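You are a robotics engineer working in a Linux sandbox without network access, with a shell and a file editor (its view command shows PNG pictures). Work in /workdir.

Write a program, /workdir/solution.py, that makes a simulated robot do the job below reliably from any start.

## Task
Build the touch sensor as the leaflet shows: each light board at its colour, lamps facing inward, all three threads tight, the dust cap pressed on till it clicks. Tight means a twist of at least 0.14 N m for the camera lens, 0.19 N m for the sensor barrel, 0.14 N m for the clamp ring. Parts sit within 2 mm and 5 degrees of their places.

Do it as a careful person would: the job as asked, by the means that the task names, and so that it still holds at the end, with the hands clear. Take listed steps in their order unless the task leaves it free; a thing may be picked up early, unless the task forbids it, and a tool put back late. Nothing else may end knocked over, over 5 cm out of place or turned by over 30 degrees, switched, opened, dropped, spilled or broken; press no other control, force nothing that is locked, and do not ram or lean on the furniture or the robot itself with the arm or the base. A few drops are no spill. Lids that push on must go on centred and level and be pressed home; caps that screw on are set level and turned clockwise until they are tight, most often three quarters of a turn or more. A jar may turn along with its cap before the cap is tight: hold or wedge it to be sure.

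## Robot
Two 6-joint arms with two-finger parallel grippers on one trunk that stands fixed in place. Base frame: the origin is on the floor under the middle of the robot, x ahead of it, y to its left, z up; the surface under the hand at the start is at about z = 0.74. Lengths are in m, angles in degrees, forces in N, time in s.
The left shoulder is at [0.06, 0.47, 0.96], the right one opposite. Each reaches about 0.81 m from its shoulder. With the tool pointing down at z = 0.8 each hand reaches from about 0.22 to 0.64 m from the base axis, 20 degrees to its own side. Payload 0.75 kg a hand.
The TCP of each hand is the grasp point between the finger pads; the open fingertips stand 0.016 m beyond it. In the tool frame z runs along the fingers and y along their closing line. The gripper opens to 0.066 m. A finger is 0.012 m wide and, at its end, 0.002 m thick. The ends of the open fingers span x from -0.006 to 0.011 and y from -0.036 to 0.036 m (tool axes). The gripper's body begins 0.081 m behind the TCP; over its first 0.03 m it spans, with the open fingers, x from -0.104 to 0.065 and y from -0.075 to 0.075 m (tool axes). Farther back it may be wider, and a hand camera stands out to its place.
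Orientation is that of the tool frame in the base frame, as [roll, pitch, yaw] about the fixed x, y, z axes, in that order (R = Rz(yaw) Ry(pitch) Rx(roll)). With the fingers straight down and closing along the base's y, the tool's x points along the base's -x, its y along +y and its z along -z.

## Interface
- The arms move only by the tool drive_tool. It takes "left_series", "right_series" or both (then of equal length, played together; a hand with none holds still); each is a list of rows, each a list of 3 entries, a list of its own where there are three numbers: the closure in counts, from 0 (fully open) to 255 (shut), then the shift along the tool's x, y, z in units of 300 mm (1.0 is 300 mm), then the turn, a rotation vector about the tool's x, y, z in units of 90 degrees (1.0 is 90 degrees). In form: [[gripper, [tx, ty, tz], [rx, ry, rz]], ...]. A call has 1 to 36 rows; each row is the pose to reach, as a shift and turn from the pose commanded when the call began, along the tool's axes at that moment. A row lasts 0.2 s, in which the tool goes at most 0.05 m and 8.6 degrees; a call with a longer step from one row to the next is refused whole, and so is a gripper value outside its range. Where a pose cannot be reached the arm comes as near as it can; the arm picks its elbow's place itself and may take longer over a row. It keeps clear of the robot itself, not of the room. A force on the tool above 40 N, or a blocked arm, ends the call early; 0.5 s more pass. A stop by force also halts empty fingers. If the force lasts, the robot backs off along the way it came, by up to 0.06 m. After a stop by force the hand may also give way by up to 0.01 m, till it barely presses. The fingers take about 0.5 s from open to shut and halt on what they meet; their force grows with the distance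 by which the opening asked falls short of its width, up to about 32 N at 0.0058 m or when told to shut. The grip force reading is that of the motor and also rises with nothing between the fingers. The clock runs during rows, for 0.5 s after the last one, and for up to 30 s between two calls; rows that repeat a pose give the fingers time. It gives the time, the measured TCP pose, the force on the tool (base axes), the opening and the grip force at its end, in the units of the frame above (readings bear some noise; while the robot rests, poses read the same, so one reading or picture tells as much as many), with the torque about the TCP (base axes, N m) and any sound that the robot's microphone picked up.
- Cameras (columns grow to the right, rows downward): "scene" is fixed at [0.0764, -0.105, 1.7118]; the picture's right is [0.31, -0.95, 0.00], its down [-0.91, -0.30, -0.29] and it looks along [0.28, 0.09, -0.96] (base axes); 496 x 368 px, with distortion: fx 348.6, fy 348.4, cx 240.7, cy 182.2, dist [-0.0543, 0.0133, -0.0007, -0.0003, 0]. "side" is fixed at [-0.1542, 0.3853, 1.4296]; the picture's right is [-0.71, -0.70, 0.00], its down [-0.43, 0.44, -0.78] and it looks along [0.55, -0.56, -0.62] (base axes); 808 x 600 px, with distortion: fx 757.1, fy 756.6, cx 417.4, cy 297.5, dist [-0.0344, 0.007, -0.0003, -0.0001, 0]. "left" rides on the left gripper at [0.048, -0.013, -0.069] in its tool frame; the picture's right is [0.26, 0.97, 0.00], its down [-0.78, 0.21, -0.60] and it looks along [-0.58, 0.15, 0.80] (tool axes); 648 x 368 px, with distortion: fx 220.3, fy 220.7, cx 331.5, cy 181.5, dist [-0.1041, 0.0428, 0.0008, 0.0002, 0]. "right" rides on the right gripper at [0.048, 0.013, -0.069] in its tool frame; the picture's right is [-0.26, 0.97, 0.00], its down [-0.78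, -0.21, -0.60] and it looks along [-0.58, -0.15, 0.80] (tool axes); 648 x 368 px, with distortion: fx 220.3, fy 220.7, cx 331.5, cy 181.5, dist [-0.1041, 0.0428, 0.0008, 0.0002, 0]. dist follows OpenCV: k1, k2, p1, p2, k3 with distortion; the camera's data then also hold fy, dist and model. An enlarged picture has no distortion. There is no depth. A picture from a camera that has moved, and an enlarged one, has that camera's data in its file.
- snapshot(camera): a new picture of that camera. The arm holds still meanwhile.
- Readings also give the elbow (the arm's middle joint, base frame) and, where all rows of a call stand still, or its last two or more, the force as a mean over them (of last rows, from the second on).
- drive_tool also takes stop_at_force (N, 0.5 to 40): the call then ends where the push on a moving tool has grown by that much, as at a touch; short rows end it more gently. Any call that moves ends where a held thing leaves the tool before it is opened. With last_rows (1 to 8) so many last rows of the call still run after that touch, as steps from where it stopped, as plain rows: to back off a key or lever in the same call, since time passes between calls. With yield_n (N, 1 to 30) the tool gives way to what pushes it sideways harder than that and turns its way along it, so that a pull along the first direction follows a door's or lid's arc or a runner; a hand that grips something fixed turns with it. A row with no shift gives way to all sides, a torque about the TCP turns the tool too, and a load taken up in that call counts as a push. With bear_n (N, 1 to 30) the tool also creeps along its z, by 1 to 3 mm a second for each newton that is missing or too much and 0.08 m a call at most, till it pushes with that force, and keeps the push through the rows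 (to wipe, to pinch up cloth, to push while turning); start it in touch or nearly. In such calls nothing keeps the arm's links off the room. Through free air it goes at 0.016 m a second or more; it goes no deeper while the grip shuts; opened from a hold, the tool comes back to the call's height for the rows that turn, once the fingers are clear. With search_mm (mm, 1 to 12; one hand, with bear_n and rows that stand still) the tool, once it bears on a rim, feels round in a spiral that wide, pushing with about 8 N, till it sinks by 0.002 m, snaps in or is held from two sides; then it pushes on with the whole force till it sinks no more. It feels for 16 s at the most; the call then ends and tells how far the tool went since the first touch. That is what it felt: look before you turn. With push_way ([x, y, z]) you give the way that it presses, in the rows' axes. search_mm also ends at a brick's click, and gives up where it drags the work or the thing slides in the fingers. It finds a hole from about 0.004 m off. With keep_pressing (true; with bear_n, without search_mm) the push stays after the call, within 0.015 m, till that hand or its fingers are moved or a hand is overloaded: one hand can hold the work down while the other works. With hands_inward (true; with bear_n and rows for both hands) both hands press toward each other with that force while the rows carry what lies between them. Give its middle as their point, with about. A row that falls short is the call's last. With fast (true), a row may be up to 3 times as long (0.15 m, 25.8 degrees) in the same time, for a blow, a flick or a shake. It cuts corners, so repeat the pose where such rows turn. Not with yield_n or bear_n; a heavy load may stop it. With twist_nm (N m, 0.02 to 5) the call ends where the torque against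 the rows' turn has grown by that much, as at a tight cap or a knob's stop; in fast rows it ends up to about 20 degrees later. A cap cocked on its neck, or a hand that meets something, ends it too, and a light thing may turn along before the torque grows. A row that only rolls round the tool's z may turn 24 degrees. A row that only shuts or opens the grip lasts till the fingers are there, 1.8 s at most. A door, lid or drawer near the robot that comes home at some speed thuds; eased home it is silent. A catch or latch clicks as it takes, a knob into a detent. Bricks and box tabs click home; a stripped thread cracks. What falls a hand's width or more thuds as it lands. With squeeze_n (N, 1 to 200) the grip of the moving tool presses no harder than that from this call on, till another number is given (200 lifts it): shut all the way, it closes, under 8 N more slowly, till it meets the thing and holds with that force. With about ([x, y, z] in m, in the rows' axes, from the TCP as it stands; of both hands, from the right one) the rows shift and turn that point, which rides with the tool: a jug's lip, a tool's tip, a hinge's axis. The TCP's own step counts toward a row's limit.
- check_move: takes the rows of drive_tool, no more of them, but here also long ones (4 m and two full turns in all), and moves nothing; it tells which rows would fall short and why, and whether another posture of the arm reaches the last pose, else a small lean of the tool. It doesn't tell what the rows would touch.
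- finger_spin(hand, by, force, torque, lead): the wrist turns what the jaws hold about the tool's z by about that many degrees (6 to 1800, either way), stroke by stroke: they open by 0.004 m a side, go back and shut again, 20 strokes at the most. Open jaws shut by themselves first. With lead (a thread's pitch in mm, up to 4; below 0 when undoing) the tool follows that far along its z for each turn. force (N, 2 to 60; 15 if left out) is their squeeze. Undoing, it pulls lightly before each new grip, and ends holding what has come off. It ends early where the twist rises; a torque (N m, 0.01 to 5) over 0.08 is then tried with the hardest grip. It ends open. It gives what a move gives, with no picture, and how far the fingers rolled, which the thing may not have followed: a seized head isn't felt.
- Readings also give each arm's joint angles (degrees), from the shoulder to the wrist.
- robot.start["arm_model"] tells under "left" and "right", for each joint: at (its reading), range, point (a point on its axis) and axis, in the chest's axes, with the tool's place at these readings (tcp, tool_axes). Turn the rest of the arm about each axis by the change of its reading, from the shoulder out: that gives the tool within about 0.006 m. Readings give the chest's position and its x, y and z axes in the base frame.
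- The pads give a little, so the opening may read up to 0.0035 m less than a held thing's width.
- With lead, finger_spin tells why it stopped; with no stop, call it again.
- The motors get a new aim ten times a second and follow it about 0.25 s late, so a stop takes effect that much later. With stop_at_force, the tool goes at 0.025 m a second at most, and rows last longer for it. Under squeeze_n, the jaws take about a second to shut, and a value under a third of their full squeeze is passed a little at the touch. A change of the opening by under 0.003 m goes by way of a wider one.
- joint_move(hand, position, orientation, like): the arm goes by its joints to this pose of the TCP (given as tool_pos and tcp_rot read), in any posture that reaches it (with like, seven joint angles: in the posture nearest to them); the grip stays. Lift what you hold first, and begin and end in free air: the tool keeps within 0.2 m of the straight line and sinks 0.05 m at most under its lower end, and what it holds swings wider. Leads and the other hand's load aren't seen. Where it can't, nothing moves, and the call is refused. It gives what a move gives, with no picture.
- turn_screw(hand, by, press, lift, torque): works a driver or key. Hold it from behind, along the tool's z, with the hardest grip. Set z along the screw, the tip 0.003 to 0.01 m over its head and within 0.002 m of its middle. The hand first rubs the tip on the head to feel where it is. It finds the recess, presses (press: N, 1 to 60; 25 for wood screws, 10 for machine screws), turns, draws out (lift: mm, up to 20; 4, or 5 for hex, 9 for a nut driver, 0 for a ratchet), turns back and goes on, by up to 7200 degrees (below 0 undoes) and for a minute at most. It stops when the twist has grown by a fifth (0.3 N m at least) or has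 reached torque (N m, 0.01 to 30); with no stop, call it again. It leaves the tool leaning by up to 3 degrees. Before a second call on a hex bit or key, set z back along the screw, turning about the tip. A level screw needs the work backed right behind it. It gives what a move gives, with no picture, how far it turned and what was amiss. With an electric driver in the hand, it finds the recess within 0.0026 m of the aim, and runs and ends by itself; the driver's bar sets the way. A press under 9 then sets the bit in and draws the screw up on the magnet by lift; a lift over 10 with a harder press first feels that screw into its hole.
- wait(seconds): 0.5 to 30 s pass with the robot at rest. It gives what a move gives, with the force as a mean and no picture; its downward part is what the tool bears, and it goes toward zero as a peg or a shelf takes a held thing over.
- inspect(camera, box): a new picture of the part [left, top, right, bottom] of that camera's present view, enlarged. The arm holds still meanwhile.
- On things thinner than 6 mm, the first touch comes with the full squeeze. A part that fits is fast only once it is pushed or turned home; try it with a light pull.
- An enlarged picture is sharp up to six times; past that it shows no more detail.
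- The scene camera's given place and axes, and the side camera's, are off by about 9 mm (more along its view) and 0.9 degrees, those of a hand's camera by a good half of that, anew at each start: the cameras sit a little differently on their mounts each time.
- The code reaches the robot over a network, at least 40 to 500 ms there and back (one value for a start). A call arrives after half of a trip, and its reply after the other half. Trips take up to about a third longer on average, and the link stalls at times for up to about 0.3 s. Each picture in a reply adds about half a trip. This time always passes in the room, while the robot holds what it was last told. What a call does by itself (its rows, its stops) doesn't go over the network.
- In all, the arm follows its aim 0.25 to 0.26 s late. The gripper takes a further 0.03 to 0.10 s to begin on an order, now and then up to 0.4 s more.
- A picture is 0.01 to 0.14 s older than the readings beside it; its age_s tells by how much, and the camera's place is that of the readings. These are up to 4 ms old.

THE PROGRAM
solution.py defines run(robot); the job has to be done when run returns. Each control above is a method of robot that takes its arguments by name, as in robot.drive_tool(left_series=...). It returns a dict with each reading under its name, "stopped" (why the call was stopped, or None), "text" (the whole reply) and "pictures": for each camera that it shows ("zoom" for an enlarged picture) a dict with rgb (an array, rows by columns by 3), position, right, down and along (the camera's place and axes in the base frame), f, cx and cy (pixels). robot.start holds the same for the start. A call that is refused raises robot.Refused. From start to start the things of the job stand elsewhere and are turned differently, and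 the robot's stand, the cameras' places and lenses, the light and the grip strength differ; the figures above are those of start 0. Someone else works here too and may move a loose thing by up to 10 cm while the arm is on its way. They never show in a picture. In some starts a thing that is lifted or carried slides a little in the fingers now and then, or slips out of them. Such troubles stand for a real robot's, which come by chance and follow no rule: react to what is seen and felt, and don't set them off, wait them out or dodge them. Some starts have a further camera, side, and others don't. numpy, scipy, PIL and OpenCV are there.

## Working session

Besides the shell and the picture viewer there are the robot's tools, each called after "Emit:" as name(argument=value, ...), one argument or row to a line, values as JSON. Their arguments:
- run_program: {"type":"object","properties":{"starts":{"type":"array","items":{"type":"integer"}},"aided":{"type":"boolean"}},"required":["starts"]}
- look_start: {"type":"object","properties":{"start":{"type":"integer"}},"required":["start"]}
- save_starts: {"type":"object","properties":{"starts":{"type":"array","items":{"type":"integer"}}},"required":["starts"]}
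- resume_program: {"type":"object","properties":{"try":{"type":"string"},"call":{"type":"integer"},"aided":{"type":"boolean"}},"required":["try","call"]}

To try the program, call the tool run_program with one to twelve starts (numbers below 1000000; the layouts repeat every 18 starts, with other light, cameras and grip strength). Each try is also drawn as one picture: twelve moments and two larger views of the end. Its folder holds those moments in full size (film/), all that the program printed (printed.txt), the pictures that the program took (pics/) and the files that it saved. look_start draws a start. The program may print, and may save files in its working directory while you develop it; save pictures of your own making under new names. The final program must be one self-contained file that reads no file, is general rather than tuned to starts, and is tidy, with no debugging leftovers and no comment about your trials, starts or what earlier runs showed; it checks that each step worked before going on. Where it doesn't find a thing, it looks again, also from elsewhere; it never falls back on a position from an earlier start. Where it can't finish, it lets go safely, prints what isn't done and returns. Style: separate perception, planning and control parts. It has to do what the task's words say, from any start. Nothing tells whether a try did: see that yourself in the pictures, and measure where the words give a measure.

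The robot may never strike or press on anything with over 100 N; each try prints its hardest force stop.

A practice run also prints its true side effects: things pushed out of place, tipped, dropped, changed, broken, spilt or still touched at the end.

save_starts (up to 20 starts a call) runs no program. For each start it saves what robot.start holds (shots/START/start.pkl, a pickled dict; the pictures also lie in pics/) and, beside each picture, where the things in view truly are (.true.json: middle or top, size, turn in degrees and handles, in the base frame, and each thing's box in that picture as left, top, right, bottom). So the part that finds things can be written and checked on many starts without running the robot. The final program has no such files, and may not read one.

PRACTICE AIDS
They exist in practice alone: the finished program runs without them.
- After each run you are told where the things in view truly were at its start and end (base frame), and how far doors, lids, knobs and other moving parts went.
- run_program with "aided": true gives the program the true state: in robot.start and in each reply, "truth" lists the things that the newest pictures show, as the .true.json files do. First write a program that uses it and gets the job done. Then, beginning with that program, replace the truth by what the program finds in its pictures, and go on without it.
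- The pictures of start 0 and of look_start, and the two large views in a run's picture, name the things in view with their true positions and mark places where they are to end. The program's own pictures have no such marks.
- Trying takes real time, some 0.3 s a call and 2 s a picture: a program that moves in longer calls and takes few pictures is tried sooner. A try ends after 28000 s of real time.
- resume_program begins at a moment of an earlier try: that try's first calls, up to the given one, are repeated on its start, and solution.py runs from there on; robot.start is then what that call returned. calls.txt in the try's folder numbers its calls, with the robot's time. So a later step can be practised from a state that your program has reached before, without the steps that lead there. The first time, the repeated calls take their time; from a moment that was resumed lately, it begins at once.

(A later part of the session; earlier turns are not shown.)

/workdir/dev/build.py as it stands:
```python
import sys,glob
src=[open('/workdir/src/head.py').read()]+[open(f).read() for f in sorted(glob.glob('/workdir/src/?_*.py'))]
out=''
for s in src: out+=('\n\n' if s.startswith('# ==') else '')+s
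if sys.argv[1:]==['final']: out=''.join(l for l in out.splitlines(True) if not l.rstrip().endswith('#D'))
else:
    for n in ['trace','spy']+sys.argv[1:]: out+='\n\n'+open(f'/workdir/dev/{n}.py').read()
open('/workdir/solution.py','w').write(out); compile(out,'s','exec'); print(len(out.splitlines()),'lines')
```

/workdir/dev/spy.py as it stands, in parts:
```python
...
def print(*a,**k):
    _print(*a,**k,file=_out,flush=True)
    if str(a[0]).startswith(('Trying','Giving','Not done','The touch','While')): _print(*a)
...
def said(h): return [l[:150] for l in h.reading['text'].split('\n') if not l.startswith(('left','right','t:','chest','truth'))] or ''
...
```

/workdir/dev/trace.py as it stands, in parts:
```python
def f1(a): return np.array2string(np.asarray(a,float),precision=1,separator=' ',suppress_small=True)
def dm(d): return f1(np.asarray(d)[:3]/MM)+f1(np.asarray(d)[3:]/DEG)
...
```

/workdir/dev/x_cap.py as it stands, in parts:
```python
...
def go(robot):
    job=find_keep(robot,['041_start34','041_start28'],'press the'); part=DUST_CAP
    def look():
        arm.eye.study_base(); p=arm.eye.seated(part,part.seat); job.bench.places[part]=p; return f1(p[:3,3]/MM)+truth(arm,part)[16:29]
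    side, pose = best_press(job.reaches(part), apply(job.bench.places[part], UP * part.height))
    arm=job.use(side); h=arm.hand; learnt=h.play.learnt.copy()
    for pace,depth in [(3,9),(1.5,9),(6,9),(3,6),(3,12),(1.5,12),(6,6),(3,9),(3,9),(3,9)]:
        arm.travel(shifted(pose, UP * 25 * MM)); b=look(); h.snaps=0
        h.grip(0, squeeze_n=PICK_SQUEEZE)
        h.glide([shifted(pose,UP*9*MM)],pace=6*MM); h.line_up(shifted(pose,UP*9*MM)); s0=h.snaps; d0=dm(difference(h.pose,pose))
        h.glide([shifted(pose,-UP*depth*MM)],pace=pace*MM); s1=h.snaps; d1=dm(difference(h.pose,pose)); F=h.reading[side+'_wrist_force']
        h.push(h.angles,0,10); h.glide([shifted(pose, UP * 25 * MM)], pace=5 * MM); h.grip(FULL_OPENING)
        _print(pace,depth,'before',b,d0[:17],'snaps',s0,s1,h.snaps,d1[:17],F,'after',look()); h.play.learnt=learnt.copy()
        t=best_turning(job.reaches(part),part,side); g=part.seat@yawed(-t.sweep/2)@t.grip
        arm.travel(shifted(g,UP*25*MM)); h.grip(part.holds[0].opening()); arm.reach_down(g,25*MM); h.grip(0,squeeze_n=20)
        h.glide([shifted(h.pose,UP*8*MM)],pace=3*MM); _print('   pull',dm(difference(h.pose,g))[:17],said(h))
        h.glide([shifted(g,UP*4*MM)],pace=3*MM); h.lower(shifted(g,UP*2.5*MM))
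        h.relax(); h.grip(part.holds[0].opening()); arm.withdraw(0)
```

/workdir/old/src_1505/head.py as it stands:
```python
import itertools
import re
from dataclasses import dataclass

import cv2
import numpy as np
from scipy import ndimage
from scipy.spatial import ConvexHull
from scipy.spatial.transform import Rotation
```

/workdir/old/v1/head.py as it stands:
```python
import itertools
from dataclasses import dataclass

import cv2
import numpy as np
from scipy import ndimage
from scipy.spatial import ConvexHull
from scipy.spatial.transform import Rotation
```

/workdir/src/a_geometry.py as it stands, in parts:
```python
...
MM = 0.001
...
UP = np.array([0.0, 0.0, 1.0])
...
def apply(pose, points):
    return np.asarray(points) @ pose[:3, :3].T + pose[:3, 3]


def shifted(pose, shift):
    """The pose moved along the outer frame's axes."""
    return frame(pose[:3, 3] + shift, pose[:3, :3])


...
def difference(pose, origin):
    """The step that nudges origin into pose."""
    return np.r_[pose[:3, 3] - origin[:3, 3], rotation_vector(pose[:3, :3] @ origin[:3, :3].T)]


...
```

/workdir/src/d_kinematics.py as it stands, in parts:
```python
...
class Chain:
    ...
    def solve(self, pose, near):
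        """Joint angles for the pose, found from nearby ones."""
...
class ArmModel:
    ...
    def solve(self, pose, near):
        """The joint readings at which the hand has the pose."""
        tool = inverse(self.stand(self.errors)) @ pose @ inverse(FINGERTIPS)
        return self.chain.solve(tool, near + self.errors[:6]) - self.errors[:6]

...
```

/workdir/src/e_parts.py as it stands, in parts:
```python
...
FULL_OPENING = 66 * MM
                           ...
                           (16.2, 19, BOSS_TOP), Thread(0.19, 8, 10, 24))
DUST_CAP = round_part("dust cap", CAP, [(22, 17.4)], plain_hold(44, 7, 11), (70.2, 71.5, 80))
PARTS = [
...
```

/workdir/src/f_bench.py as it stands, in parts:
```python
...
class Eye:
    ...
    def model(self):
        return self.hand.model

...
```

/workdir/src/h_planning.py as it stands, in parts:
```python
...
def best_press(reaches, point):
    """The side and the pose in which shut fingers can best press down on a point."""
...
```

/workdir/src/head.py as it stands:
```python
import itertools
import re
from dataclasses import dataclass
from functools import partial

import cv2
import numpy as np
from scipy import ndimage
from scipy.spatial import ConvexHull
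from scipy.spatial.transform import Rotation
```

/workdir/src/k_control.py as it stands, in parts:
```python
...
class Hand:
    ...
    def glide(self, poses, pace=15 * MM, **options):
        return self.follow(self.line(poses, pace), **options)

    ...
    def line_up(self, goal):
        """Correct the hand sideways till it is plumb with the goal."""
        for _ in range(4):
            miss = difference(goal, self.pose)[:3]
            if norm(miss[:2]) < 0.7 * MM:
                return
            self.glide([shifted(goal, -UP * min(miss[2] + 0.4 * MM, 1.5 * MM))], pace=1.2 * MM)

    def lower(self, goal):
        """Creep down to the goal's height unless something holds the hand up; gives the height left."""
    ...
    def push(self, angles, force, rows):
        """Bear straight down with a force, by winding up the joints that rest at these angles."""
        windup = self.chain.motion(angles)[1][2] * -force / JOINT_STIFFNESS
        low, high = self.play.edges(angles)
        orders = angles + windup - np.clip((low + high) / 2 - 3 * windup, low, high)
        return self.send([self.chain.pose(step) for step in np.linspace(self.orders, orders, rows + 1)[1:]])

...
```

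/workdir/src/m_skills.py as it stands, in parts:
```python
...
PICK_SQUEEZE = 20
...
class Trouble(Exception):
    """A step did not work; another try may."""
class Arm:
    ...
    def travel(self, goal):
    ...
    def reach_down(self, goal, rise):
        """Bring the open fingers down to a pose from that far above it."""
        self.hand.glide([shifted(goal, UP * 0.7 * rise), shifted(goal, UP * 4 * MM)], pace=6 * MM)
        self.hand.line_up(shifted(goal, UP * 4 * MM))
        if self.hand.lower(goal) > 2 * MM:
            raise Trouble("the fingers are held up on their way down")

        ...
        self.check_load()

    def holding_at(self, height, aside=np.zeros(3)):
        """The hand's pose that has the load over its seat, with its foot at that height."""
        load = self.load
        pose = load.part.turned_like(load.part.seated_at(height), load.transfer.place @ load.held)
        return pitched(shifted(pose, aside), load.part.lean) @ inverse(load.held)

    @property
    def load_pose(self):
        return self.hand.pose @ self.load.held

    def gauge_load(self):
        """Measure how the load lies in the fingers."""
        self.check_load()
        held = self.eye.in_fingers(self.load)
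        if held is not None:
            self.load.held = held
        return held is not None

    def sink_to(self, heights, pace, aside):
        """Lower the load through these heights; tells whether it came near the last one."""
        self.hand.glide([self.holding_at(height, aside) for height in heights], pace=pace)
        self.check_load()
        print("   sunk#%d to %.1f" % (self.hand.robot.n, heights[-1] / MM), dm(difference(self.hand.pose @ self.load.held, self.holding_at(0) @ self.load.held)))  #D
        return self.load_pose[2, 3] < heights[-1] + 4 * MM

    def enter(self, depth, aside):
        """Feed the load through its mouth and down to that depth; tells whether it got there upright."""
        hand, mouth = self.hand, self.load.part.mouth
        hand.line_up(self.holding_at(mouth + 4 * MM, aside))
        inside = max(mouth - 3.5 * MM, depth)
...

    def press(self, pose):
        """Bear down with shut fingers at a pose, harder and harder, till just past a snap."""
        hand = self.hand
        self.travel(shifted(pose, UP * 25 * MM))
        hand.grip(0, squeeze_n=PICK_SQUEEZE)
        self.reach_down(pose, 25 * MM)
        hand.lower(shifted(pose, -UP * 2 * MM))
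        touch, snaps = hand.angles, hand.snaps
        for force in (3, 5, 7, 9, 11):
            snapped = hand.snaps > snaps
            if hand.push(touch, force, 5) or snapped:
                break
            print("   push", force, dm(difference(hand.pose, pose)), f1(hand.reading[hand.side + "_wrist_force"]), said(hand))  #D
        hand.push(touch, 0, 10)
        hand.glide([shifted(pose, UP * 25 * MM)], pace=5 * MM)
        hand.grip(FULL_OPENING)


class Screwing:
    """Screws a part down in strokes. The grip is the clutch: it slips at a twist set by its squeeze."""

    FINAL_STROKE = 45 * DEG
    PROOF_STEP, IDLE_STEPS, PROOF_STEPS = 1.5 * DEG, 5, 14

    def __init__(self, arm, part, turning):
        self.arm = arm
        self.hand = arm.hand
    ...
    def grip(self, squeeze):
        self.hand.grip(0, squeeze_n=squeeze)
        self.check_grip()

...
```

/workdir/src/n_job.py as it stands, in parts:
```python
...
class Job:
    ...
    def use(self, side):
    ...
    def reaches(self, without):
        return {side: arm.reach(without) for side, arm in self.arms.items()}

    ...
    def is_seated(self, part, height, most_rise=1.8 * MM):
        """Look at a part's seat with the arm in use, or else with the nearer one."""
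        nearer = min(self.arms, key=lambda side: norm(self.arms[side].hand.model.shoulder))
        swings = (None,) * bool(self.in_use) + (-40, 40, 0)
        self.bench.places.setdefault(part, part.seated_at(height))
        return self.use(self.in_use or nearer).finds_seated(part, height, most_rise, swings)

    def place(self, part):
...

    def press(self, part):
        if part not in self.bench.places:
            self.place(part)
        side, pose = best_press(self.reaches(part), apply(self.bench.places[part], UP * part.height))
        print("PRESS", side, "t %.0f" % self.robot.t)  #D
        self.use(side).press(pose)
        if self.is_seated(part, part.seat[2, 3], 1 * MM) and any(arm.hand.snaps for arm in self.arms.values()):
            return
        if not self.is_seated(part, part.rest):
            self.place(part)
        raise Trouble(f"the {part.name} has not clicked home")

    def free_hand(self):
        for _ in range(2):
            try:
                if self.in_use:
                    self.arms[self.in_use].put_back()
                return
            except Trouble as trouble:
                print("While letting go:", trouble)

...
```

Emit:
resume_program(
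  try="041_start34",
  call=761,
  aided=true,
)

```text
start 34: the program ran to its end; ended at 1999 s after 155 calls; force stops 0; side effects: none; picture: runs/043_start34/film.png
truly, at the start (base frame, m): camera module middle [0.541, -0.106, 0.751], turned -142.0 degrees; diffuser ring middle [0.358, 0.043, 0.746], turned -58.0 degrees; red light board middle [0.342, 0.102, 0.76], turned -90.0 degrees; green light board middle [0.342, 0.198, 0.76], turned -90.0 degrees; blue light board middle [0.342, 0.15, 0.76], turned -90.0 degrees; clear window middle [0.53, -0.208, 0.746], turned -29.0 degrees; gel dome middle [0.392, 0.176, 0.749], turned 144.0 degrees; camera lens middle [0.413, -0.063, 0.746], turned 147.0 degrees; sensor barrel middle [0.461, 0.081, 0.761], turned 11.0 degrees; clamp ring middle [0.327, -0.128, 0.749], turned 46.0 degrees; dust cap middle [0.434, -0.115, 0.749], turned -176.0 degrees; tennis ball middle [0.523, 0.255, 0.777], turned -90.0 degrees; orange plug middle [0.444, 0.358, 0.746], turned -90.0 degrees; orange lead middle [0.346, 0.4, 0.743]; orange plug middle [0.444, 0.442, 0.746], turned -90.0 degrees; sensor leaflet middle [0.699, 0.025, 0.873], turned -94.0 degrees
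truly, at the end (base frame, m): sensor barrel middle [0.448, 0.0, 0.777], turned 44.0 degrees; clamp ring middle [0.448, 0.0, 0.801], turned -106.0 degrees; dust cap middle [0.448, 0.0, 0.819], turned 102.0 degrees; sensor leaflet middle [0.699, 0.025, 0.873], turned -94.0 degrees; tennis ball middle [0.523, 0.255, 0.777], turned -90.0 degrees; green lead middle [0.346, 0.543, 0.743]; green plug middle [0.445, 0.585, 0.747], turned -90.0 degrees; white plug middle [0.444, 0.645, 0.746], turned -90.0 degrees; green plug middle [0.445, 0.501, 0.747], turned -90.0 degrees; orange lead middle [0.346, 0.4, 0.743]; orange plug middle [0.444, 0.442, 0.746], turned -90.0 degrees; orange plug middle [0.444, 0.358, 0.746], turned -90.0 degrees; white cloth tray middle [0.508, -0.425, 0.757], turned -90.0 degrees
3 9 before [-0.3  0.5 71.6]] z [72. 89.] [0.2 0.  7.8][-0. snaps 0 0 0 [ 2.8  1.  -0.2][ [3.2, 3.1, 10.8] after [ 0.2  0.1 71.7]] z [72. 89.]
   pull [-0.5 -0.3  5.7][ 
1.5 9 before [ 0.2 -0.1 71.8]] z [72. 89.] [-0.8 -1.3  6.7][ snaps 0 0 1 [0.7 1.1 0.1][ 0. [-5.8, -6.5, 10.3] after [ 0.2  0.3 71.7]] z [72. 89.]
   pull [0.1 0.2 7. ][ 0. ['heard: pop']
6 9 before [ 0.3  0.2 71.8]] z [72. 89.] [ 0.5  0.1 11.2][ snaps 0 0 1 [1.8 2.3 0.1][ 0. [-0.8, 0.7, 10.4] after [-0.1  0.5 71.7]] z [72. 89.]
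   pull [-1.5 -0.8  4.8][ ['heard: pop']
3 6 before [ 0.2  0.1 71.7]] z [72. 89.] [ 0.2  0.6 11.1][ snaps 0 0 1 [1.8 1.8 0.4][ 0. [4.3, 2.1, 8.4] after [-0.   0.1 71.5]] z [72. 89.]
   pull [-0.5 -0.   5.4][ ['heard: pop']
3 12 before [ 0.2 -0.2 71.7]] z [72. 89.] [ 0.   0.2 12.2][ snaps 0 0 1 [ 2.2  2.6 -0.3][ [-6.7, -8.4, 10.8] after [-0.1 -0.2 71.3]] z [72. 89.]
   pull [-0.7 -0.5  5.1][ ['heard: pop']
1.5 12 before [-0.3 -0.1 71.5]] z [72. 89.] [-0.5 -0.1  8.5][ snaps 0 1 1 [ 1.9  2.6 -0.6][ [3.0, 2.4, 12.2] after [-0.1  0.  70.2]] z [71. 88.]
Traceback (most recent call last):
  File "solution.py", line 2213, in run
    try: globals().get('go',real_run)(s)
         ~~~~~~~~~~~~~~~~~~~~~~~~~~~~^^^
  File "solution.py", line 2239, in go
    arm.travel(shifted(g,UP*25*MM)); h.grip(part.holds[0].opening()); arm.reach_down(g,25*MM); h.grip(0,squeeze_n=20)
                                                                      ~~~~~~~~~~~~~~^^^^^^^^^
  File "solution.py", line 1708, in reach_down
    raise Trouble("the fingers are held up on their way down")
<run_path>.Trouble: the fingers are held up on their way down

real 466 s, cpu 31 s, sim 1999 s, 916 calls
```

```bash
cd /workdir; python3 - <<'E'
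s=open('dev/x_cap.py').read()
s=s.replace("[(3,9),(1.5,9),(6,9),(3,6),(3,12),(1.5,12),(6,6),(3,9),(3,9),(3,9)]","[(10,9),(5,9),(20,9),(10,7),(10,11),(10,9),(5,9),(10,9)]")
s=s.replace("h.glide([shifted(pose,-UP*depth*MM)],pace=pace*MM); s1","h.lower(shifted(pose,UP*4*MM)); d0=dm(difference(h.pose,pose)); touch=h.model.solve(pose,h.angles); h.push(touch,depth,pace); s1")
s=s.replace("h.push(h.angles,0,10)","h.push(touch,0,10)")
s=s.replace("arm.reach_down(g,25*MM); h.grip(0,squeeze_n=20)","h.glide([shifted(g,UP*14*MM)]); h.line_up(shifted(g,UP*14*MM)); h.glide([shifted(g,UP*2*MM)],pace=3*MM); h.grip(0,squeeze_n=20)")
s=s.replace("h.glide([shifted(h.pose,UP*8*MM)],pace=3*MM); _print('   pull',dm(difference(h.pose,g))[:17],said(h))","g=h.pose; h.glide([shifted(h.pose,UP*8*MM)],pace=3*MM); _print('   pull',dm(difference(h.pose,g))[:17],said(h))")
open('dev/x_cap.py','w').write(s)
E
python3 dev/build.py x_cap
```

```text
2242 lines
```

Emit:
resume_program(
  try="041_start34",
  call=761,
  aided=true,
)

```text
start 34: the program ran to its end; ended at 2167 s after 244 calls; force stops 0; side effects: none; picture: runs/044_start34/film.png
truly, at the start (base frame, m): camera module middle [0.541, -0.106, 0.751], turned -142.0 degrees; diffuser ring middle [0.358, 0.043, 0.746], turned -58.0 degrees; red light board middle [0.342, 0.102, 0.76], turned -90.0 degrees; green light board middle [0.342, 0.198, 0.76], turned -90.0 degrees; blue light board middle [0.342, 0.15, 0.76], turned -90.0 degrees; clear window middle [0.53, -0.208, 0.746], turned -29.0 degrees; gel dome middle [0.392, 0.176, 0.749], turned 144.0 degrees; camera lens middle [0.413, -0.063, 0.746], turned 147.0 degrees; sensor barrel middle [0.461, 0.081, 0.761], turned 11.0 degrees; clamp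 ring middle [0.327, -0.128, 0.749], turned 46.0 degrees; dust cap middle [0.434, -0.115, 0.749], turned -176.0 degrees; tennis ball middle [0.523, 0.255, 0.777], turned -90.0 degrees; orange plug middle [0.444, 0.358, 0.746], turned -90.0 degrees; orange lead middle [0.346, 0.4, 0.743]; orange plug middle [0.444, 0.442, 0.746], turned -90.0 degrees; sensor leaflet middle [0.699, 0.025, 0.873], turned -94.0 degrees
truly, at the end (base frame, m): sensor barrel middle [0.448, 0.0, 0.777], turned 44.0 degrees; clamp ring middle [0.448, 0.0, 0.801], turned -106.0 degrees; dust cap middle [0.448, 0.0, 0.821], turned 105.0 degrees; sensor leaflet middle [0.699, 0.025, 0.873], turned -94.0 degrees; tennis ball middle [0.523, 0.255, 0.777], turned -90.0 degrees; green lead middle [0.346, 0.543, 0.743]; green plug middle [0.445, 0.585, 0.747], turned -90.0 degrees; white plug middle [0.444, 0.645, 0.746], turned -90.0 degrees; green plug middle [0.445, 0.501, 0.747], turned -90.0 degrees; orange lead middle [0.346, 0.4, 0.743]; orange plug middle [0.444, 0.442, 0.746], turned -90.0 degrees; orange plug middle [0.444, 0.358, 0.746], turned -90.0 degrees; white cloth tray middle [0.508, -0.425, 0.757], turned -90.0 degrees
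10 9 before [-0.3  0.4 71.7]] z [72. 89.] [ 1.3 -0.6  3.9][ snaps 0 1 1 [ 1.  -1.2 -1.2][ [0.6, -2.1, 18.1] after [ 0.   0.1 70.3]] z [71. 88.]
   pull [-1.4 -0.   6.3][ ['heard: pop']
5 9 before [ 0.   0.2 71.7]] z [72. 89.] [0.2 0.2 2.1][ 0. snaps 0 1 1 [ 0.2 -0.9 -1. ][ [11.1, 12.6, 19.6] after [ 0.   0.1 70.3]] z [71. 88.]
   pull [0.4 0.6 7.4][ 0. ['heard: pop']
20 9 before [-0.1 -0.1 71.6]] z [72. 89.] [-0.1  0.3  3.3][ snaps 0 1 1 [-0.6  0.  -1. ][ [-7.0, -8.9, 15.9] after [-0.   0.4 70.3]] z [71. 88.]
   pull [-0.7  0.4  6.5][ ['heard: pop']
10 7 before [-0.3 -0.  71.6]] z [72. 89.] [1.5 0.9 5.2][ 0. snaps 0 1 1 [ 0.3 -0.2 -0.9][ [5.1, 6.2, 15.0] after [-0.   0.1 70.4]] z [71. 88.]
   pull [-0.4 -0.1  5.8][ ['heard: pop']
10 11 before [-0.3  0.  71.9]] z [72. 89.] [0.4 0.  2.7][ 0. snaps 0 1 1 [ 0.  -1.2 -0.9][ [-5.7, -8.9, 17.0] after [-0.   0.  70.4]] z [71. 88.]
   pull [-0.5 -0.   6.3][ ['heard: pop']
10 9 before [-0.  -0.2 71.7]] z [72. 89.] [0.9 0.  4.4][ 0. snaps 0 1 1 [-0.3 -1.1 -1. ][ [-5.7, -6.5, 17.0] after [-0.1  0.1 70.5]] z [71. 88.]
   pull [-0.3  0.8  7.8][ ['heard: pop']
5 9 before [-0.4  0.2 71.7]] z [72. 89.] [-1.7 -1.1  2.5][ snaps 0 1 1 [-1.1 -1.8 -1.2][ [-1.3, -3.3, 20.5] after [-0.  -0.1 70.4]] z [71. 88.]
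   pull [-0.2 -0.   5.8][ ['heard: pop']
10 9 before [-0.3  0.2 71.6]] z [72. 89.] [ 0.2 -0.5  4. ][ snaps 0 1 1 [ 0.1 -1.3 -1.1][ [12.2, 12.9, 22.6] after [-0.2  0.2 70.5]] z [71. 88.]
   pull [0.1 1.2 8.4][-0. ['heard: pop']
real 796 s, cpu 46 s, sim 2167 s, 1005 calls
```

```bash
cd /workdir; python3 - <<'E'
s=open('src/m_skills.py').read()
a=s.index("    def press(self, pose):"); b=s.index("class Screwing")
s=s[:a]+'''    def press(self, pose):
        """Bear down with shut fingers at a pose in one steady push, and harder if nothing snaps."""
        hand = self.hand
        self.travel(shifted(pose, UP * 25 * MM))
        hand.grip(0, squeeze_n=PICK_SQUEEZE)
        self.reach_down(shifted(pose, UP * 5 * MM), 20 * MM)
        touch = hand.model.solve(pose, hand.angles)
        for force in (10, 13):
            stopped = hand.push(touch, force, 8)
            print("   push", force, dm(difference(hand.pose, pose)), f1(hand.reading[hand.side + "_wrist_force"]), said(hand))  #D
            if stopped or hand.snaps:
                break
        hand.push(touch, 0, 10)
        hand.glide([shifted(pose, UP * 25 * MM)], pace=5 * MM)
        hand.grip(FULL_OPENING)


'''+s[b:]
open('src/m_skills.py','w').write(s)
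s=open('src/n_job.py').read()
a=s.index("    def press(self, part):"); b=s.index("    def free_hand")
s=s[:a]+'''    @property
    def snapped(self):
        """Whether a snap was heard since the last part was picked up."""
        return any(arm.hand.snaps for arm in self.arms.values())

    def press(self, part):
        """Press a part home; one that has caught short of home is first taken off and set anew."""
        if self.snapped or not self.is_seated(part, part.rest):
            self.place(part)
        side, pose = best_press(self.reaches(part), apply(self.bench.places[part], UP * part.height))
        print("PRESS", side, "t %.0f" % self.robot.t)  #D
        self.use(side).press(pose)
        if not (self.snapped and self.is_seated(part, part.seat[2, 3], 0.8 * MM)):
            raise Trouble(f"the {part.name} has not clicked home")

'''+s[b:]
open('src/n_job.py','w').write(s)
s=open('src/e_parts.py').read()
s=s.replace("(70.2, 71.5, 80)","(70.4, 71.6, 80)")
open('src/e_parts.py','w').write(s)
E
awk '/^PLACE blue/{p=1} p' runs/041_start26/out.txt | cut -c1-150 | grep -v "see#.* base" | head -150
```

```text
PLACE blue light board l30 c4.6 az90 lo25 ah-2 dr4 t 590
  travel#289 right [ 0.3 -1.5  1.8][-0.3 -0.3 -0.1] [-32.4 -10.9 109.7   3.3  80.7 -16.6]
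  travel#291 left [-0.8 -0.3 -0.9][-0.3  0.1  0.1] [ 51.3  48.6  66.9 -15.   87.2 148.4]
   see#292 blue light board 0.86 70 [ 0.1 -1.3 -0. ][-0.   0.  -0.2]
   see#293 blue light board 0.84 70 [0.  0.1 0. ][ 0.  -0.1 -0.1]
  at grip [-0.4  0.4  0.7][ 0.   0.1 -0. ]
  gripped 2.0 29.8
  travel#302 left [-2.   0.5 -0.4][ 0.1  0.2 -0.2] [ 52.2  46.9  61.6 -14.9  43.9  33.7]
   see#305 blue light board held 0.82 48 [-1.5  0.8 -1.2][-1.7 -2.   0.4]
   sunk#306 to 43.9 [-0.9 -0.7 44.1][0.  0.1 0.2]
   sunk#307 to 30.2 [-0.3  1.1 29.7][0.1 0.2 0. ]
   lined up#310 [0.1 0.5 2. ][ 0.2 -0.   0. ]
   inside#311 [-0.9  3.1  0.6][ 0.2  0.4 -0. ]
   see#312 blue light board held 0.93 37 [-4.7 -1.3  1.6][  2.5 -11.4   0.2]
   entered#312 [-1.5  3.1  0.6][-7.3 -8.4 -1.4]
   see#314 blue light board held 0.94 53 [ 0.8 -0.2  0.8][ 0.6  2.2 -0.4]
Trying again: the blue light board has swung too far in the fingers.
  travel#315 left [0.6 1.2 0.7][-0.2  0.   0.1] [ 48.2  41.3  76.6  -8.8  75.7 145.1]
PLACE blue light board l-25 c4.8 az-90 lo25 ah2 dr4 t 676
  travel#324 left [-1.1 -0.7 -2.1][ 0.2  0.  -0.1] [ 51.2  46.   69.6 -13.6  81.3 -31.9]
   see#325 blue light board 0.61 88 [-4.2 11.6 -0.7][ 4.8 -2.8 -2.1]
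   see#326 blue light board 0.57 99 [ 1.5 -0.7 -0.7][ 3.7 -3.2 -0.8]
  at grip [-0.2 -1.  -0.4][-0.2  0.1 -0. ]
  gripped 0.0 0.0
Trying again: the fingers did not close on the blue light board.
PLACE blue light board l30 c5.5 az90 lo25 ah-2 dr4 t 704
  travel#336 left [-1.3 -1.   1. ][-0.1  0.1 -0.4] [ 55.8  49.2  68.  -24.5  88.9 152.9]
   see#337 blue light board 0.39 76 [ 2.7 -2.8 -0.2][-0.5 -3.7  2.6]
Trying again: the blue light board is not where it was.
  travel#340 left [0.8 0.7 2.1][ 0.1 -0.1  0. ] [-27.8 -21.1 119.    2.8  80.4  -3.5]
  boards (1, 0, 2) [[1.41, 0.19, 1.26], [0.15, 0.91, 0.94], [1.05, 0.97, 0.21]]
  found dust cap 2.66 [  23.4 -160.9    0. ]
  found clamp ring 2.53 [51.6 99.7  0. ]
  found gel dome 2.51 [-128.6 -238.5    0. ]
  found sensor barrel 2.30 [ -11.6 -111.4    0. ]
  found clear window 2.05 [-115.3   44.3    0. ]
PLACE blue light board l-25 c5.8 az-90 lo25 ah2 dr4 t 727
  travel#350 left [-2.1  0.1  0.7][0.3 0.2 0.1] [ 50.9  46.6  69.8 -12.8  82.9 -32. ]
   see#351 blue light board 0.62 80 [-0.4 -2.9 -0.8][-1.  -1.5 -5.5]
   see#352 blue light board 0.51 78 [ 0.2 -0.3 -1.3][-0.7 -0.  -0.5]
  at grip [-0.5  0.   0.2][-0.  -0.   0.1]
  gripped 0.0 0.0
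Trying again: the fingers did not close on the blue light board.
PLACE blue light board l25 c6.3 az90 lo25 ah-2 dr4 t 767
  travel#366 left [ 0.4  0.8 -0.5][-0.2  0.1  0.1] [ 51.1  42.7  76.6 -14.8  75.7 144.7]
   see#367 blue light board 0.71 85 [-1.3  9.5  1.3][0.2 3.6 8.1]
   see#368 blue light board 0.61 85 [ 0.  -0.1  0.2][ 0.3 -0.2  0.1]
  at grip [-0.   0.1  0.6][-0.4 -0.   0.1]
  gripped 3.1 30.5
  travel#374 left [-3.   1.2 -2.5][ 0.1  0.3 -0.1] [ 51.5  50.7  53.6 -10.4  52.3  29.7]
   see#377 blue light board held 0.32 58 [ 0.  -0.2  0.7][-2.  -1.8 -3.3]
   see#378 blue light board held 0.33 58 [-0.1 -0.2  1. ][-1.9 -2.  -3.3]
Trying again: the blue light board is not seen in the fingers.
  travel#379 left [ 0.3  1.  -0.5][0.3 0.2 0.3] [ 48.5  44.3  73.  -10.7  81.6 147.8]
PLACE blue light board l-25 c6.7 az-90 lo25 ah2 dr4 t 822
  travel#387 left [-0.9 -0.4 -0.1][-0.1 -0.1  0.2] [ 49.4  45.4  71.7 -10.7  81.4 -31.9]
   see#388 blue light board 0.50 84 [ 1.6 -3.2 -0. ][-0.4 -2.  -0.3]
   see#389 blue light board 0.59 84 [ 1.1 -0.1 -0.4][-0.1 -2.3 -5.8]
  at grip [ 0.5 -0.  -0.8][ 0.1  0.2 -0.2]
  gripped 0.0 0.0
Trying again: the fingers did not close on the blue light board.
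PLACE blue light board l25 c7.3 az90 lo25 ah-2 dr4 t 853
  travel#401 left [ 0.2  1.9 -1.1][0.3 0.2 0.3] [ 50.7  41.9  78.2 -15.3  75.2 147. ]
   see#402 blue light board 0.72 87 [-2.9  3.4  1.2][0.7 6.  6.7]
   see#403 blue light board 0.63 89 [ 0.1 -0.6 -0.3][ 0.8 -0.1  0.2]
  at grip [ 2.1 -2.4  0.8][-0.7 -0.2  0.2]
  gripped 0.0 0.1
Trying again: the fingers did not close on the blue light board.
PLACE blue light board l-25 c7.7 az-90 lo25 ah2 dr4 t 890
  travel#418 left [ 0.1 -0.7  1.4][-0.2 -0.1 -0.1] [ 49.   47.1  68.4 -10.   84.6 -32.9]
   see#419 blue light board 0.58 87 [ 2.4  7.5 -0.1][ 3.5 -5.3 -1.1]
   see#420 blue light board 0.49 86 [-0.4 -0.   0.1][ 0.1  1.3 -0.7]
  at grip [ 0.7 -1.   0.6][-0.3 -0.2 -0.1]
  gripped 2.2 18.3
  travel#431 left [-0.1 -0.2 -2. ][-0.2  0.1  0.2] [  51.7   49.3   56.6  -10.7   50.5 -149.4]
   see#434 blue light board held 0.66 60 [ 1.   0.7 -0.9][-2.9  1.   1.3]
   sunk#435 to 43.9 [-2.3 -1.  43.6][ 0.  -0.   0.1]
   sunk#436 to 30.2 [-1.   2.4 28.7][ 0.3  0.4 -0. ]
   lined up#440 [0.2 0.1 4.5][ 0.1 -0.1 -0.1]
   inside#443 [-0.5  0.7 -1. ][-0.1 -0.1 -0.3]
   see#444 blue light board held 0.68 45 [-0.4 -0.  -1.7][ 1.1 -0.4  0.7]
   entered#444 [-1.8  0.1  0.4][ 1.3 -0.3 -0.6]
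   straighten [ 0.3 -1.7  4.4][-0.3  2.9 -0.6]
   see#446 blue light board held 0.65 53 [ 2.6 -0.5  1.1][-2.2  0.9 -2.2]
   straighten [-0.1  0.8  3.4][ 0.6 -1.   0.4]
   see#448 blue light board held 0.58 62 [ 1.7 -0.4 -0.2][-2.3  0.7 -0.4]
   straighten [0.3 0.8 4.6][ 1.1 -0.9  0. ]
   see#450 blue light board held 0.69 61 [ 0.1 -0.   0.3][-0.4  0.  -0.2]
   see#456 blue light board 0.57 92 [ 0.8 -0.1  0.4][ 0.4 -0.7 -0.7]
  INSPECT blue light board [-0.3  0.8  0.4][ 0.4  0.7 -0.7] TRUTH [475. -37.] z [ 8. 12.] yaw -165.0 tilt 90
KEEP place the red light board call 456
PLACE red light board l40 c4.2 az0 lo24 ah5 dr4 t 967
  travel#458 left [-1.9  0.5 -1.5][-0.2  0.2 -0.1] [ 60.8  31.9 105.5 -59.5  37.8 112.3]
   see#459 red light board 0.82 83 [-0.8 -0.1 -0.3][ 0.5 -0.6  0.5]
   see#460 red light board 0.88 84 [-0.  -0.   0.1][-0.1 -0.1 -0.2]
  at grip [-0.2 -0.6 -0.4][ 0.   0.2 -0.1]
  gripped 15.4 19.0
  travel#466 left [-2.2  1.5 -1.8][ 0.2  0.3 -0. ] [ 54.   54.6  50.8 -34.4  54.7  72.5]
   see#469 red light board held 0.79 102 [-1.9  2.2  0.9][-4.6 -3.3  2.2]
   sunk#470 to 43.9 [ 2.4  1.1 44.3][-0.1 -0.   0.1]
   sunk#471 to 30.2 [-1.2  1.3 29.1][ 0.2 -0.   0.1]
   lined up#472 [0.1 0.7 2.7][0.  0.2 0. ]
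   inside#474 [ 0.   0.5 -2.1][0.1 0.4 0.1]
   see#475 red light board held 0.97 23 [0.3 0.  0. ][0.  1.1 0.1]
   entered#475 [ 0.2  0.6 -2.4][ 0.2  1.5 -0.1]
   straighten [-0.5  0.7  1.8][ 0.2  3.1 -0.1]
   see#477 red light board held 0.99 21 [ 0.1  0.  -0. ][ 0.   0.2 -0. ]
   straighten [-0.7  0.6  1.1][ 0.2  1.9 -0.2]
   see#483 red light board 0.97 29 [-0.5  0.4 -0. ][ 0.6 -0.7  0.3]
  INSPECT red light board [-0.5  0.4 -0. ][ 0.6 -0.7  0.3] TRUTH [515.   0.] z [18. 47.] yaw -90.0 tilt 0
KEEP place the green light board call 483
PLACE green light board l25 c0.4 az-180 lo20 ah-2 dr0 t 1023
  travel#485 left [-0.2  0.8  1. ][-0.2 -0.2 -0. ] [  31.8   40.2   81.2   16.    78.3 -150.2]
   see#486 green light board 0.93 56 [ 1.  -0.5  0. ][-0.1  0.   0. ]
   see#487 green light board 0.94 56 [0.  0.1 0. ][ 0.1  0.1 -0.1]
  at grip [0.1 1.9 0.2][ 0.3  0.1 -0.2]
  gripped 15.1 19.0
  travel#495 left [-0.4  0.2 -0.5][ 0.3 -0.  -0.1] [ 43.4  42.7  69.8  12.9  40.9 -20.2]
   see#498 green light board held 0.75 51 [-0.5  0.5 -1.2][-0.9  1.4  0.5]
   sunk#499 to 43.9 [ 0.2  2.3 44. ][ 0.2 -0.1 -0. ]
   sunk#500 to 30.2 [ 0.1 -0.1 30.2][-0.  -0.1  0. ]
   lined up#500 [ 0.1 -0.   4.5][-0.  -0.1  0. ]
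   see#504 green light board held 0.85 53 [ 1.2 -0.   0.5][-0.2 -0.5 -0.1]
   sunk#505 to 30.2 [-0.6  2.3 28.6][0.2 0.1 0. ]
   lined up#509 [-0.6  0.8  2.4][-0.   0.1 -0. ]
   inside#511 [-0.3  0.4 -2.1][ 0.2  0.4 -0. ]
   see#514 green light board held 0.91 30 [ 0.3 -0.   0.1][-0.   1.1 -0.1]
   entered#514 [ 0.2 -0.3  0.5][ 1.1  0.9 -0. ]
   straighten [0.2 0.1 0.4][ 0.2  0.2 -0. ]
   see#516 green light board held 0.92 31 [ 0.2 -0.  -0.1][ 0.   0.5 -0.1]
   straighten [0.3 0.1 0.5][ 0.5  1.1 -0. ]
   see#522 green light board 0.88 59 [-0.3 -0.   0.3][-0.3 -0.5  0.1]
  INSPECT green light board [0.1 0.3 0.3][-0.3  0.6  0.1] TRUTH [490.  14.] z [18. 47.] yaw 30.0 tilt 0
KEEP check the light boards call 522
  travel#523 left [ 0.3 -0.7  0.8][ 0.1 -0.2 -0.2] [44.8 49.8 54.6  2.5 68.9  0.2]
   see#525 blue light board 0.26 60 [-0.5 -0.1 -1.2][-5.7  2.  -0.2]
  travel#526 left [ 0.2  0.4 -0.9][-0.1  0.2  0.1] [ 44.3  49.8  54.9   6.2  70.1 -41. ]
   see#528 blue light board 0.28 34 [ 1.3  1.  -1.7][-5.1  3.8  0.2]
  travel#529 left [0.3 0.2 2.5][-0.1 -0.1 -0.1] [45.7 49.4 55.1 -0.8 69.9 42.1]
   see#531 blue light board 0.67 30 [-0.3 -0.  -1.2][-4.2  1.8 -0.3]
  INSPECT blue light board [ 0.2 -0.2 -1.2][ 0.6 -4.6 -0.3] TRUTH [475. -37.] z [ 8. 12.] yaw -165.0 tilt 90
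  travel#532 left [1.  0.5 0.9][-0.1  0.   0.1] [44.6 49.7 54.7  2.8 69.   0.2]
   see#534 blue light board 0.31 47 [-0.4  0.4 -2.9][-8.2  0.9 -2. ]
PLACE blue light board r25 c2.2 az-180 lo20 ah-2 dr0 t 1115
  travel#535 left [ 0.8  0.3 -0.3][ 0.  -0.2 -0.1] [-28.  -21.  119.5   3.1  79.9  -3.8]
  travel#537 right [ 0.9  0.4 -0.2][-0.  -0.3  0.3] [ 44.   49.8  58.8   9.2  50.9 -21.7]
  at grip [ 1.  -1.1  0.6][-0.1 -0.3  0.2]
  gripped 0.8 0.0
Trying again: the fingers did not close on the blue light board.
  travel#548 right [ 0.5  1.2 -0.4][ 0.2 -0.2  0.1] [45.1 49.8 54.5  3.6 69.9 -4.6]
```

```bash
cd /workdir; for d in runs/041_start*; do s=${d##*start}; echo "== $s (layout $((s%18)))"; awk '/^PLACE/{if(l)print l, "tries",n; l=""; n=0} /^PLACE .* light/{l=$0} /lined up/{n++} /^Trying/{if(l) l=l" !"substr($0,15,40)} END{if(l)print l,n}' $d/out.txt | sed 's/PLACE //; s/ light board//' | head -7 | cut -c1-130; done; cat dev/trace.py
```

```text
== 20 (layout 2)
blue l20 c5.1 az90 lo25 ah-2 dr4 t 483 tries 2
red l30 c2.2 az0 lo24 ah5 dr3 t 542 tries 1
green l15 c0.2 az-180 lo20 ah-2 dr0 t 582 tries 1
== 21 (layout 3)
blue l-20 c5.3 az-90 lo25 ah4 dr4 t 484 !the blue light board is not on its seat. tries 2
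blue r15 c0.3 az-180 lo22 ah-2 dr0 t 568 tries 3
red l35 c2.5 az0 lo24 ah5 dr4 t 653 tries 1
green l15 c0.1 az-180 lo20 ah-2 dr0 t 715 tries 1
== 23 (layout 5)
blue l-20 c5.0 az-90 lo25 ah4 dr4 t 492 tries 1
red l35 c2.3 az0 lo24 ah5 dr3 t 545 tries 1
green l20 c0.2 az-180 lo20 ah-2 dr0 t 593 tries 1
== 25 (layout 7)
blue l20 c4.3 az90 lo25 ah-2 dr4 t 518 tries 1
red l35 c2.7 az0 lo24 ah5 dr4 t 570 tries 1
green l15 c0.2 az-180 lo20 ah-2 dr0 t 628 tries 1
== 26 (layout 8)
blue l30 c4.6 az90 lo25 ah-2 dr4 t 590 !the blue light board has swung too far i tries 1
blue l-25 c4.8 az-90 lo25 ah2 dr4 t 676 !the fingers did not close on the blue li tries 0
blue l30 c5.5 az90 lo25 ah-2 dr4 t 704 !the blue light board is not where it was tries 0
blue l-25 c5.8 az-90 lo25 ah2 dr4 t 727 !the fingers did not close on the blue li tries 0
blue l25 c6.3 az90 lo25 ah-2 dr4 t 767 !the blue light board is not seen in the  tries 0
blue l-25 c6.7 az-90 lo25 ah2 dr4 t 822 !the fingers did not close on the blue li tries 0
blue l25 c7.3 az90 lo25 ah-2 dr4 t 853 !the fingers did not close on the blue li tries 0
== 28 (layout 10)
blue l-25 c5.6 az-90 lo25 ah4 dr4 t 466 !the blue light board is not on its seat. tries 1
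blue r45 c3.9 az-180 lo20 ah0 dr0 t 531 tries 4
red l40 c3.6 az0 lo24 ah5 dr4 t 621 !the red light board has swung too far in tries 0
red l40 c4.6 az0 lo24 ah5 dr4 t 675 !the red light board is not on its seat. tries 1
red l45 c7.6 az0 lo25 ah5 dr3 t 733 tries 2
green l25 c0.5 az-180 lo20 ah-2 dr0 t 787 tries 1
== 29 (layout 11)
blue l10 c1.7 az0 lo22 ah5 dr2 t 404 tries 1
red l15 c1.2 az0 lo24 ah5 dr2 t 452 !the red light board is not on its seat. tries 1
red l20 c2.4 az0 lo24 ah5 dr2 t 510 tries 1
green l5 c0.1 az-180 lo22 ah-2 dr0 t 547 tries 1
== 30 (layout 12)
blue l-20 c5.1 az-90 lo25 ah4 dr4 t 540 tries 1
red l35 c2.5 az0 lo24 ah5 dr3 t 599 tries 1
green l15 c0.2 az-180 lo20 ah-2 dr0 t 660 tries 1
== 31 (layout 13)
blue l-20 c5.0 az-90 lo25 ah4 dr4 t 548 tries 2
red l35 c2.3 az0 lo24 ah5 dr3 t 649 tries 1
green l15 c0.1 az-180 lo20 ah-2 dr0 t 710 tries 1
== 33 (layout 15)
blue l25 c4.1 az90 lo25 ah-2 dr4 t 466 tries 1
red l35 c2.9 az0 lo24 ah5 dr3 t 519 tries 1
green l15 c0.2 az-180 lo20 ah-2 dr0 t 567 tries 1
== 34 (layout 16)
blue l-20 c4.9 az-90 lo25 ah4 dr4 t 541 !the blue light board is not on its seat. tries 2
blue r15 c0.2 az-180 lo20 ah-2 dr0 t 640 tries 2
red l35 c2.4 az0 lo24 ah5 dr3 t 716 tries 2
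green l20 c0.2 az-180 lo20 ah-2 dr0 t 807 tries 1
== 35 (layout 17)
blue l20 c5.0 az90 lo25 ah-2 dr4 t 446 tries 1
red l35 c2.3 az0 lo24 ah5 dr4 t 495 !the red light board is not on its seat. tries 1
red l35 c4.3 az0 lo25 ah5 dr2 t 547 tries 1
green l15 c0.2 az-180 lo20 ah-2 dr0 t 589 !the green light board is not on its seat tries 1
green l20 c0.3 az-180 lo20 ah-2 dr0 t 658 tries 1
def f1(a): return np.array2string(np.asarray(a,float),precision=1,separator=' ',suppress_small=True)
def dm(d): return f1(np.asarray(d)[:3]/MM)+f1(np.asarray(d)[3:]/DEG)
def describe(T,p):
    s='%s%.0f c%.1f'%(T.side[0],np.arcsin(-T.grip[2,0])/DEG,T.cost)
    if p.sides==1:
        az=heading(T.grip[:3,1])-np.pi/2; lean=np.arcsin(-T.grip[2,0])
        s+=' az%.0f lo%.0f ah%.0f dr%.0f'%(wrapped(az)/DEG,T.grip[2,3]/MM-5*abs(np.sin(lean)),T.grip[:3,3]@level(az)/MM,T.drop/MM)
    return s
def trace(eye,what,fit,guess,shape,blockers):
    h=eye.hand; C=h.model.mount() if 'held' in what or 'fingers' in what else h.model.camera(h.angles)
    note('fit',what=what,pose=fit.pose,guess=guess,shape=[k for k,v in globals().items() if v is shape][:1],width=h.width,bl=[b.astype(np.float32) for b in blockers],n=h.robot.n,support=fit.support,camera=C,truth=h.robot.truth.get(what.replace(' held','')))
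    print('   see#%d %s %.2f %d'%(h.robot.n,what,fit.support,fit.count),dm(difference(C@fit.pose,C@guess)))
```

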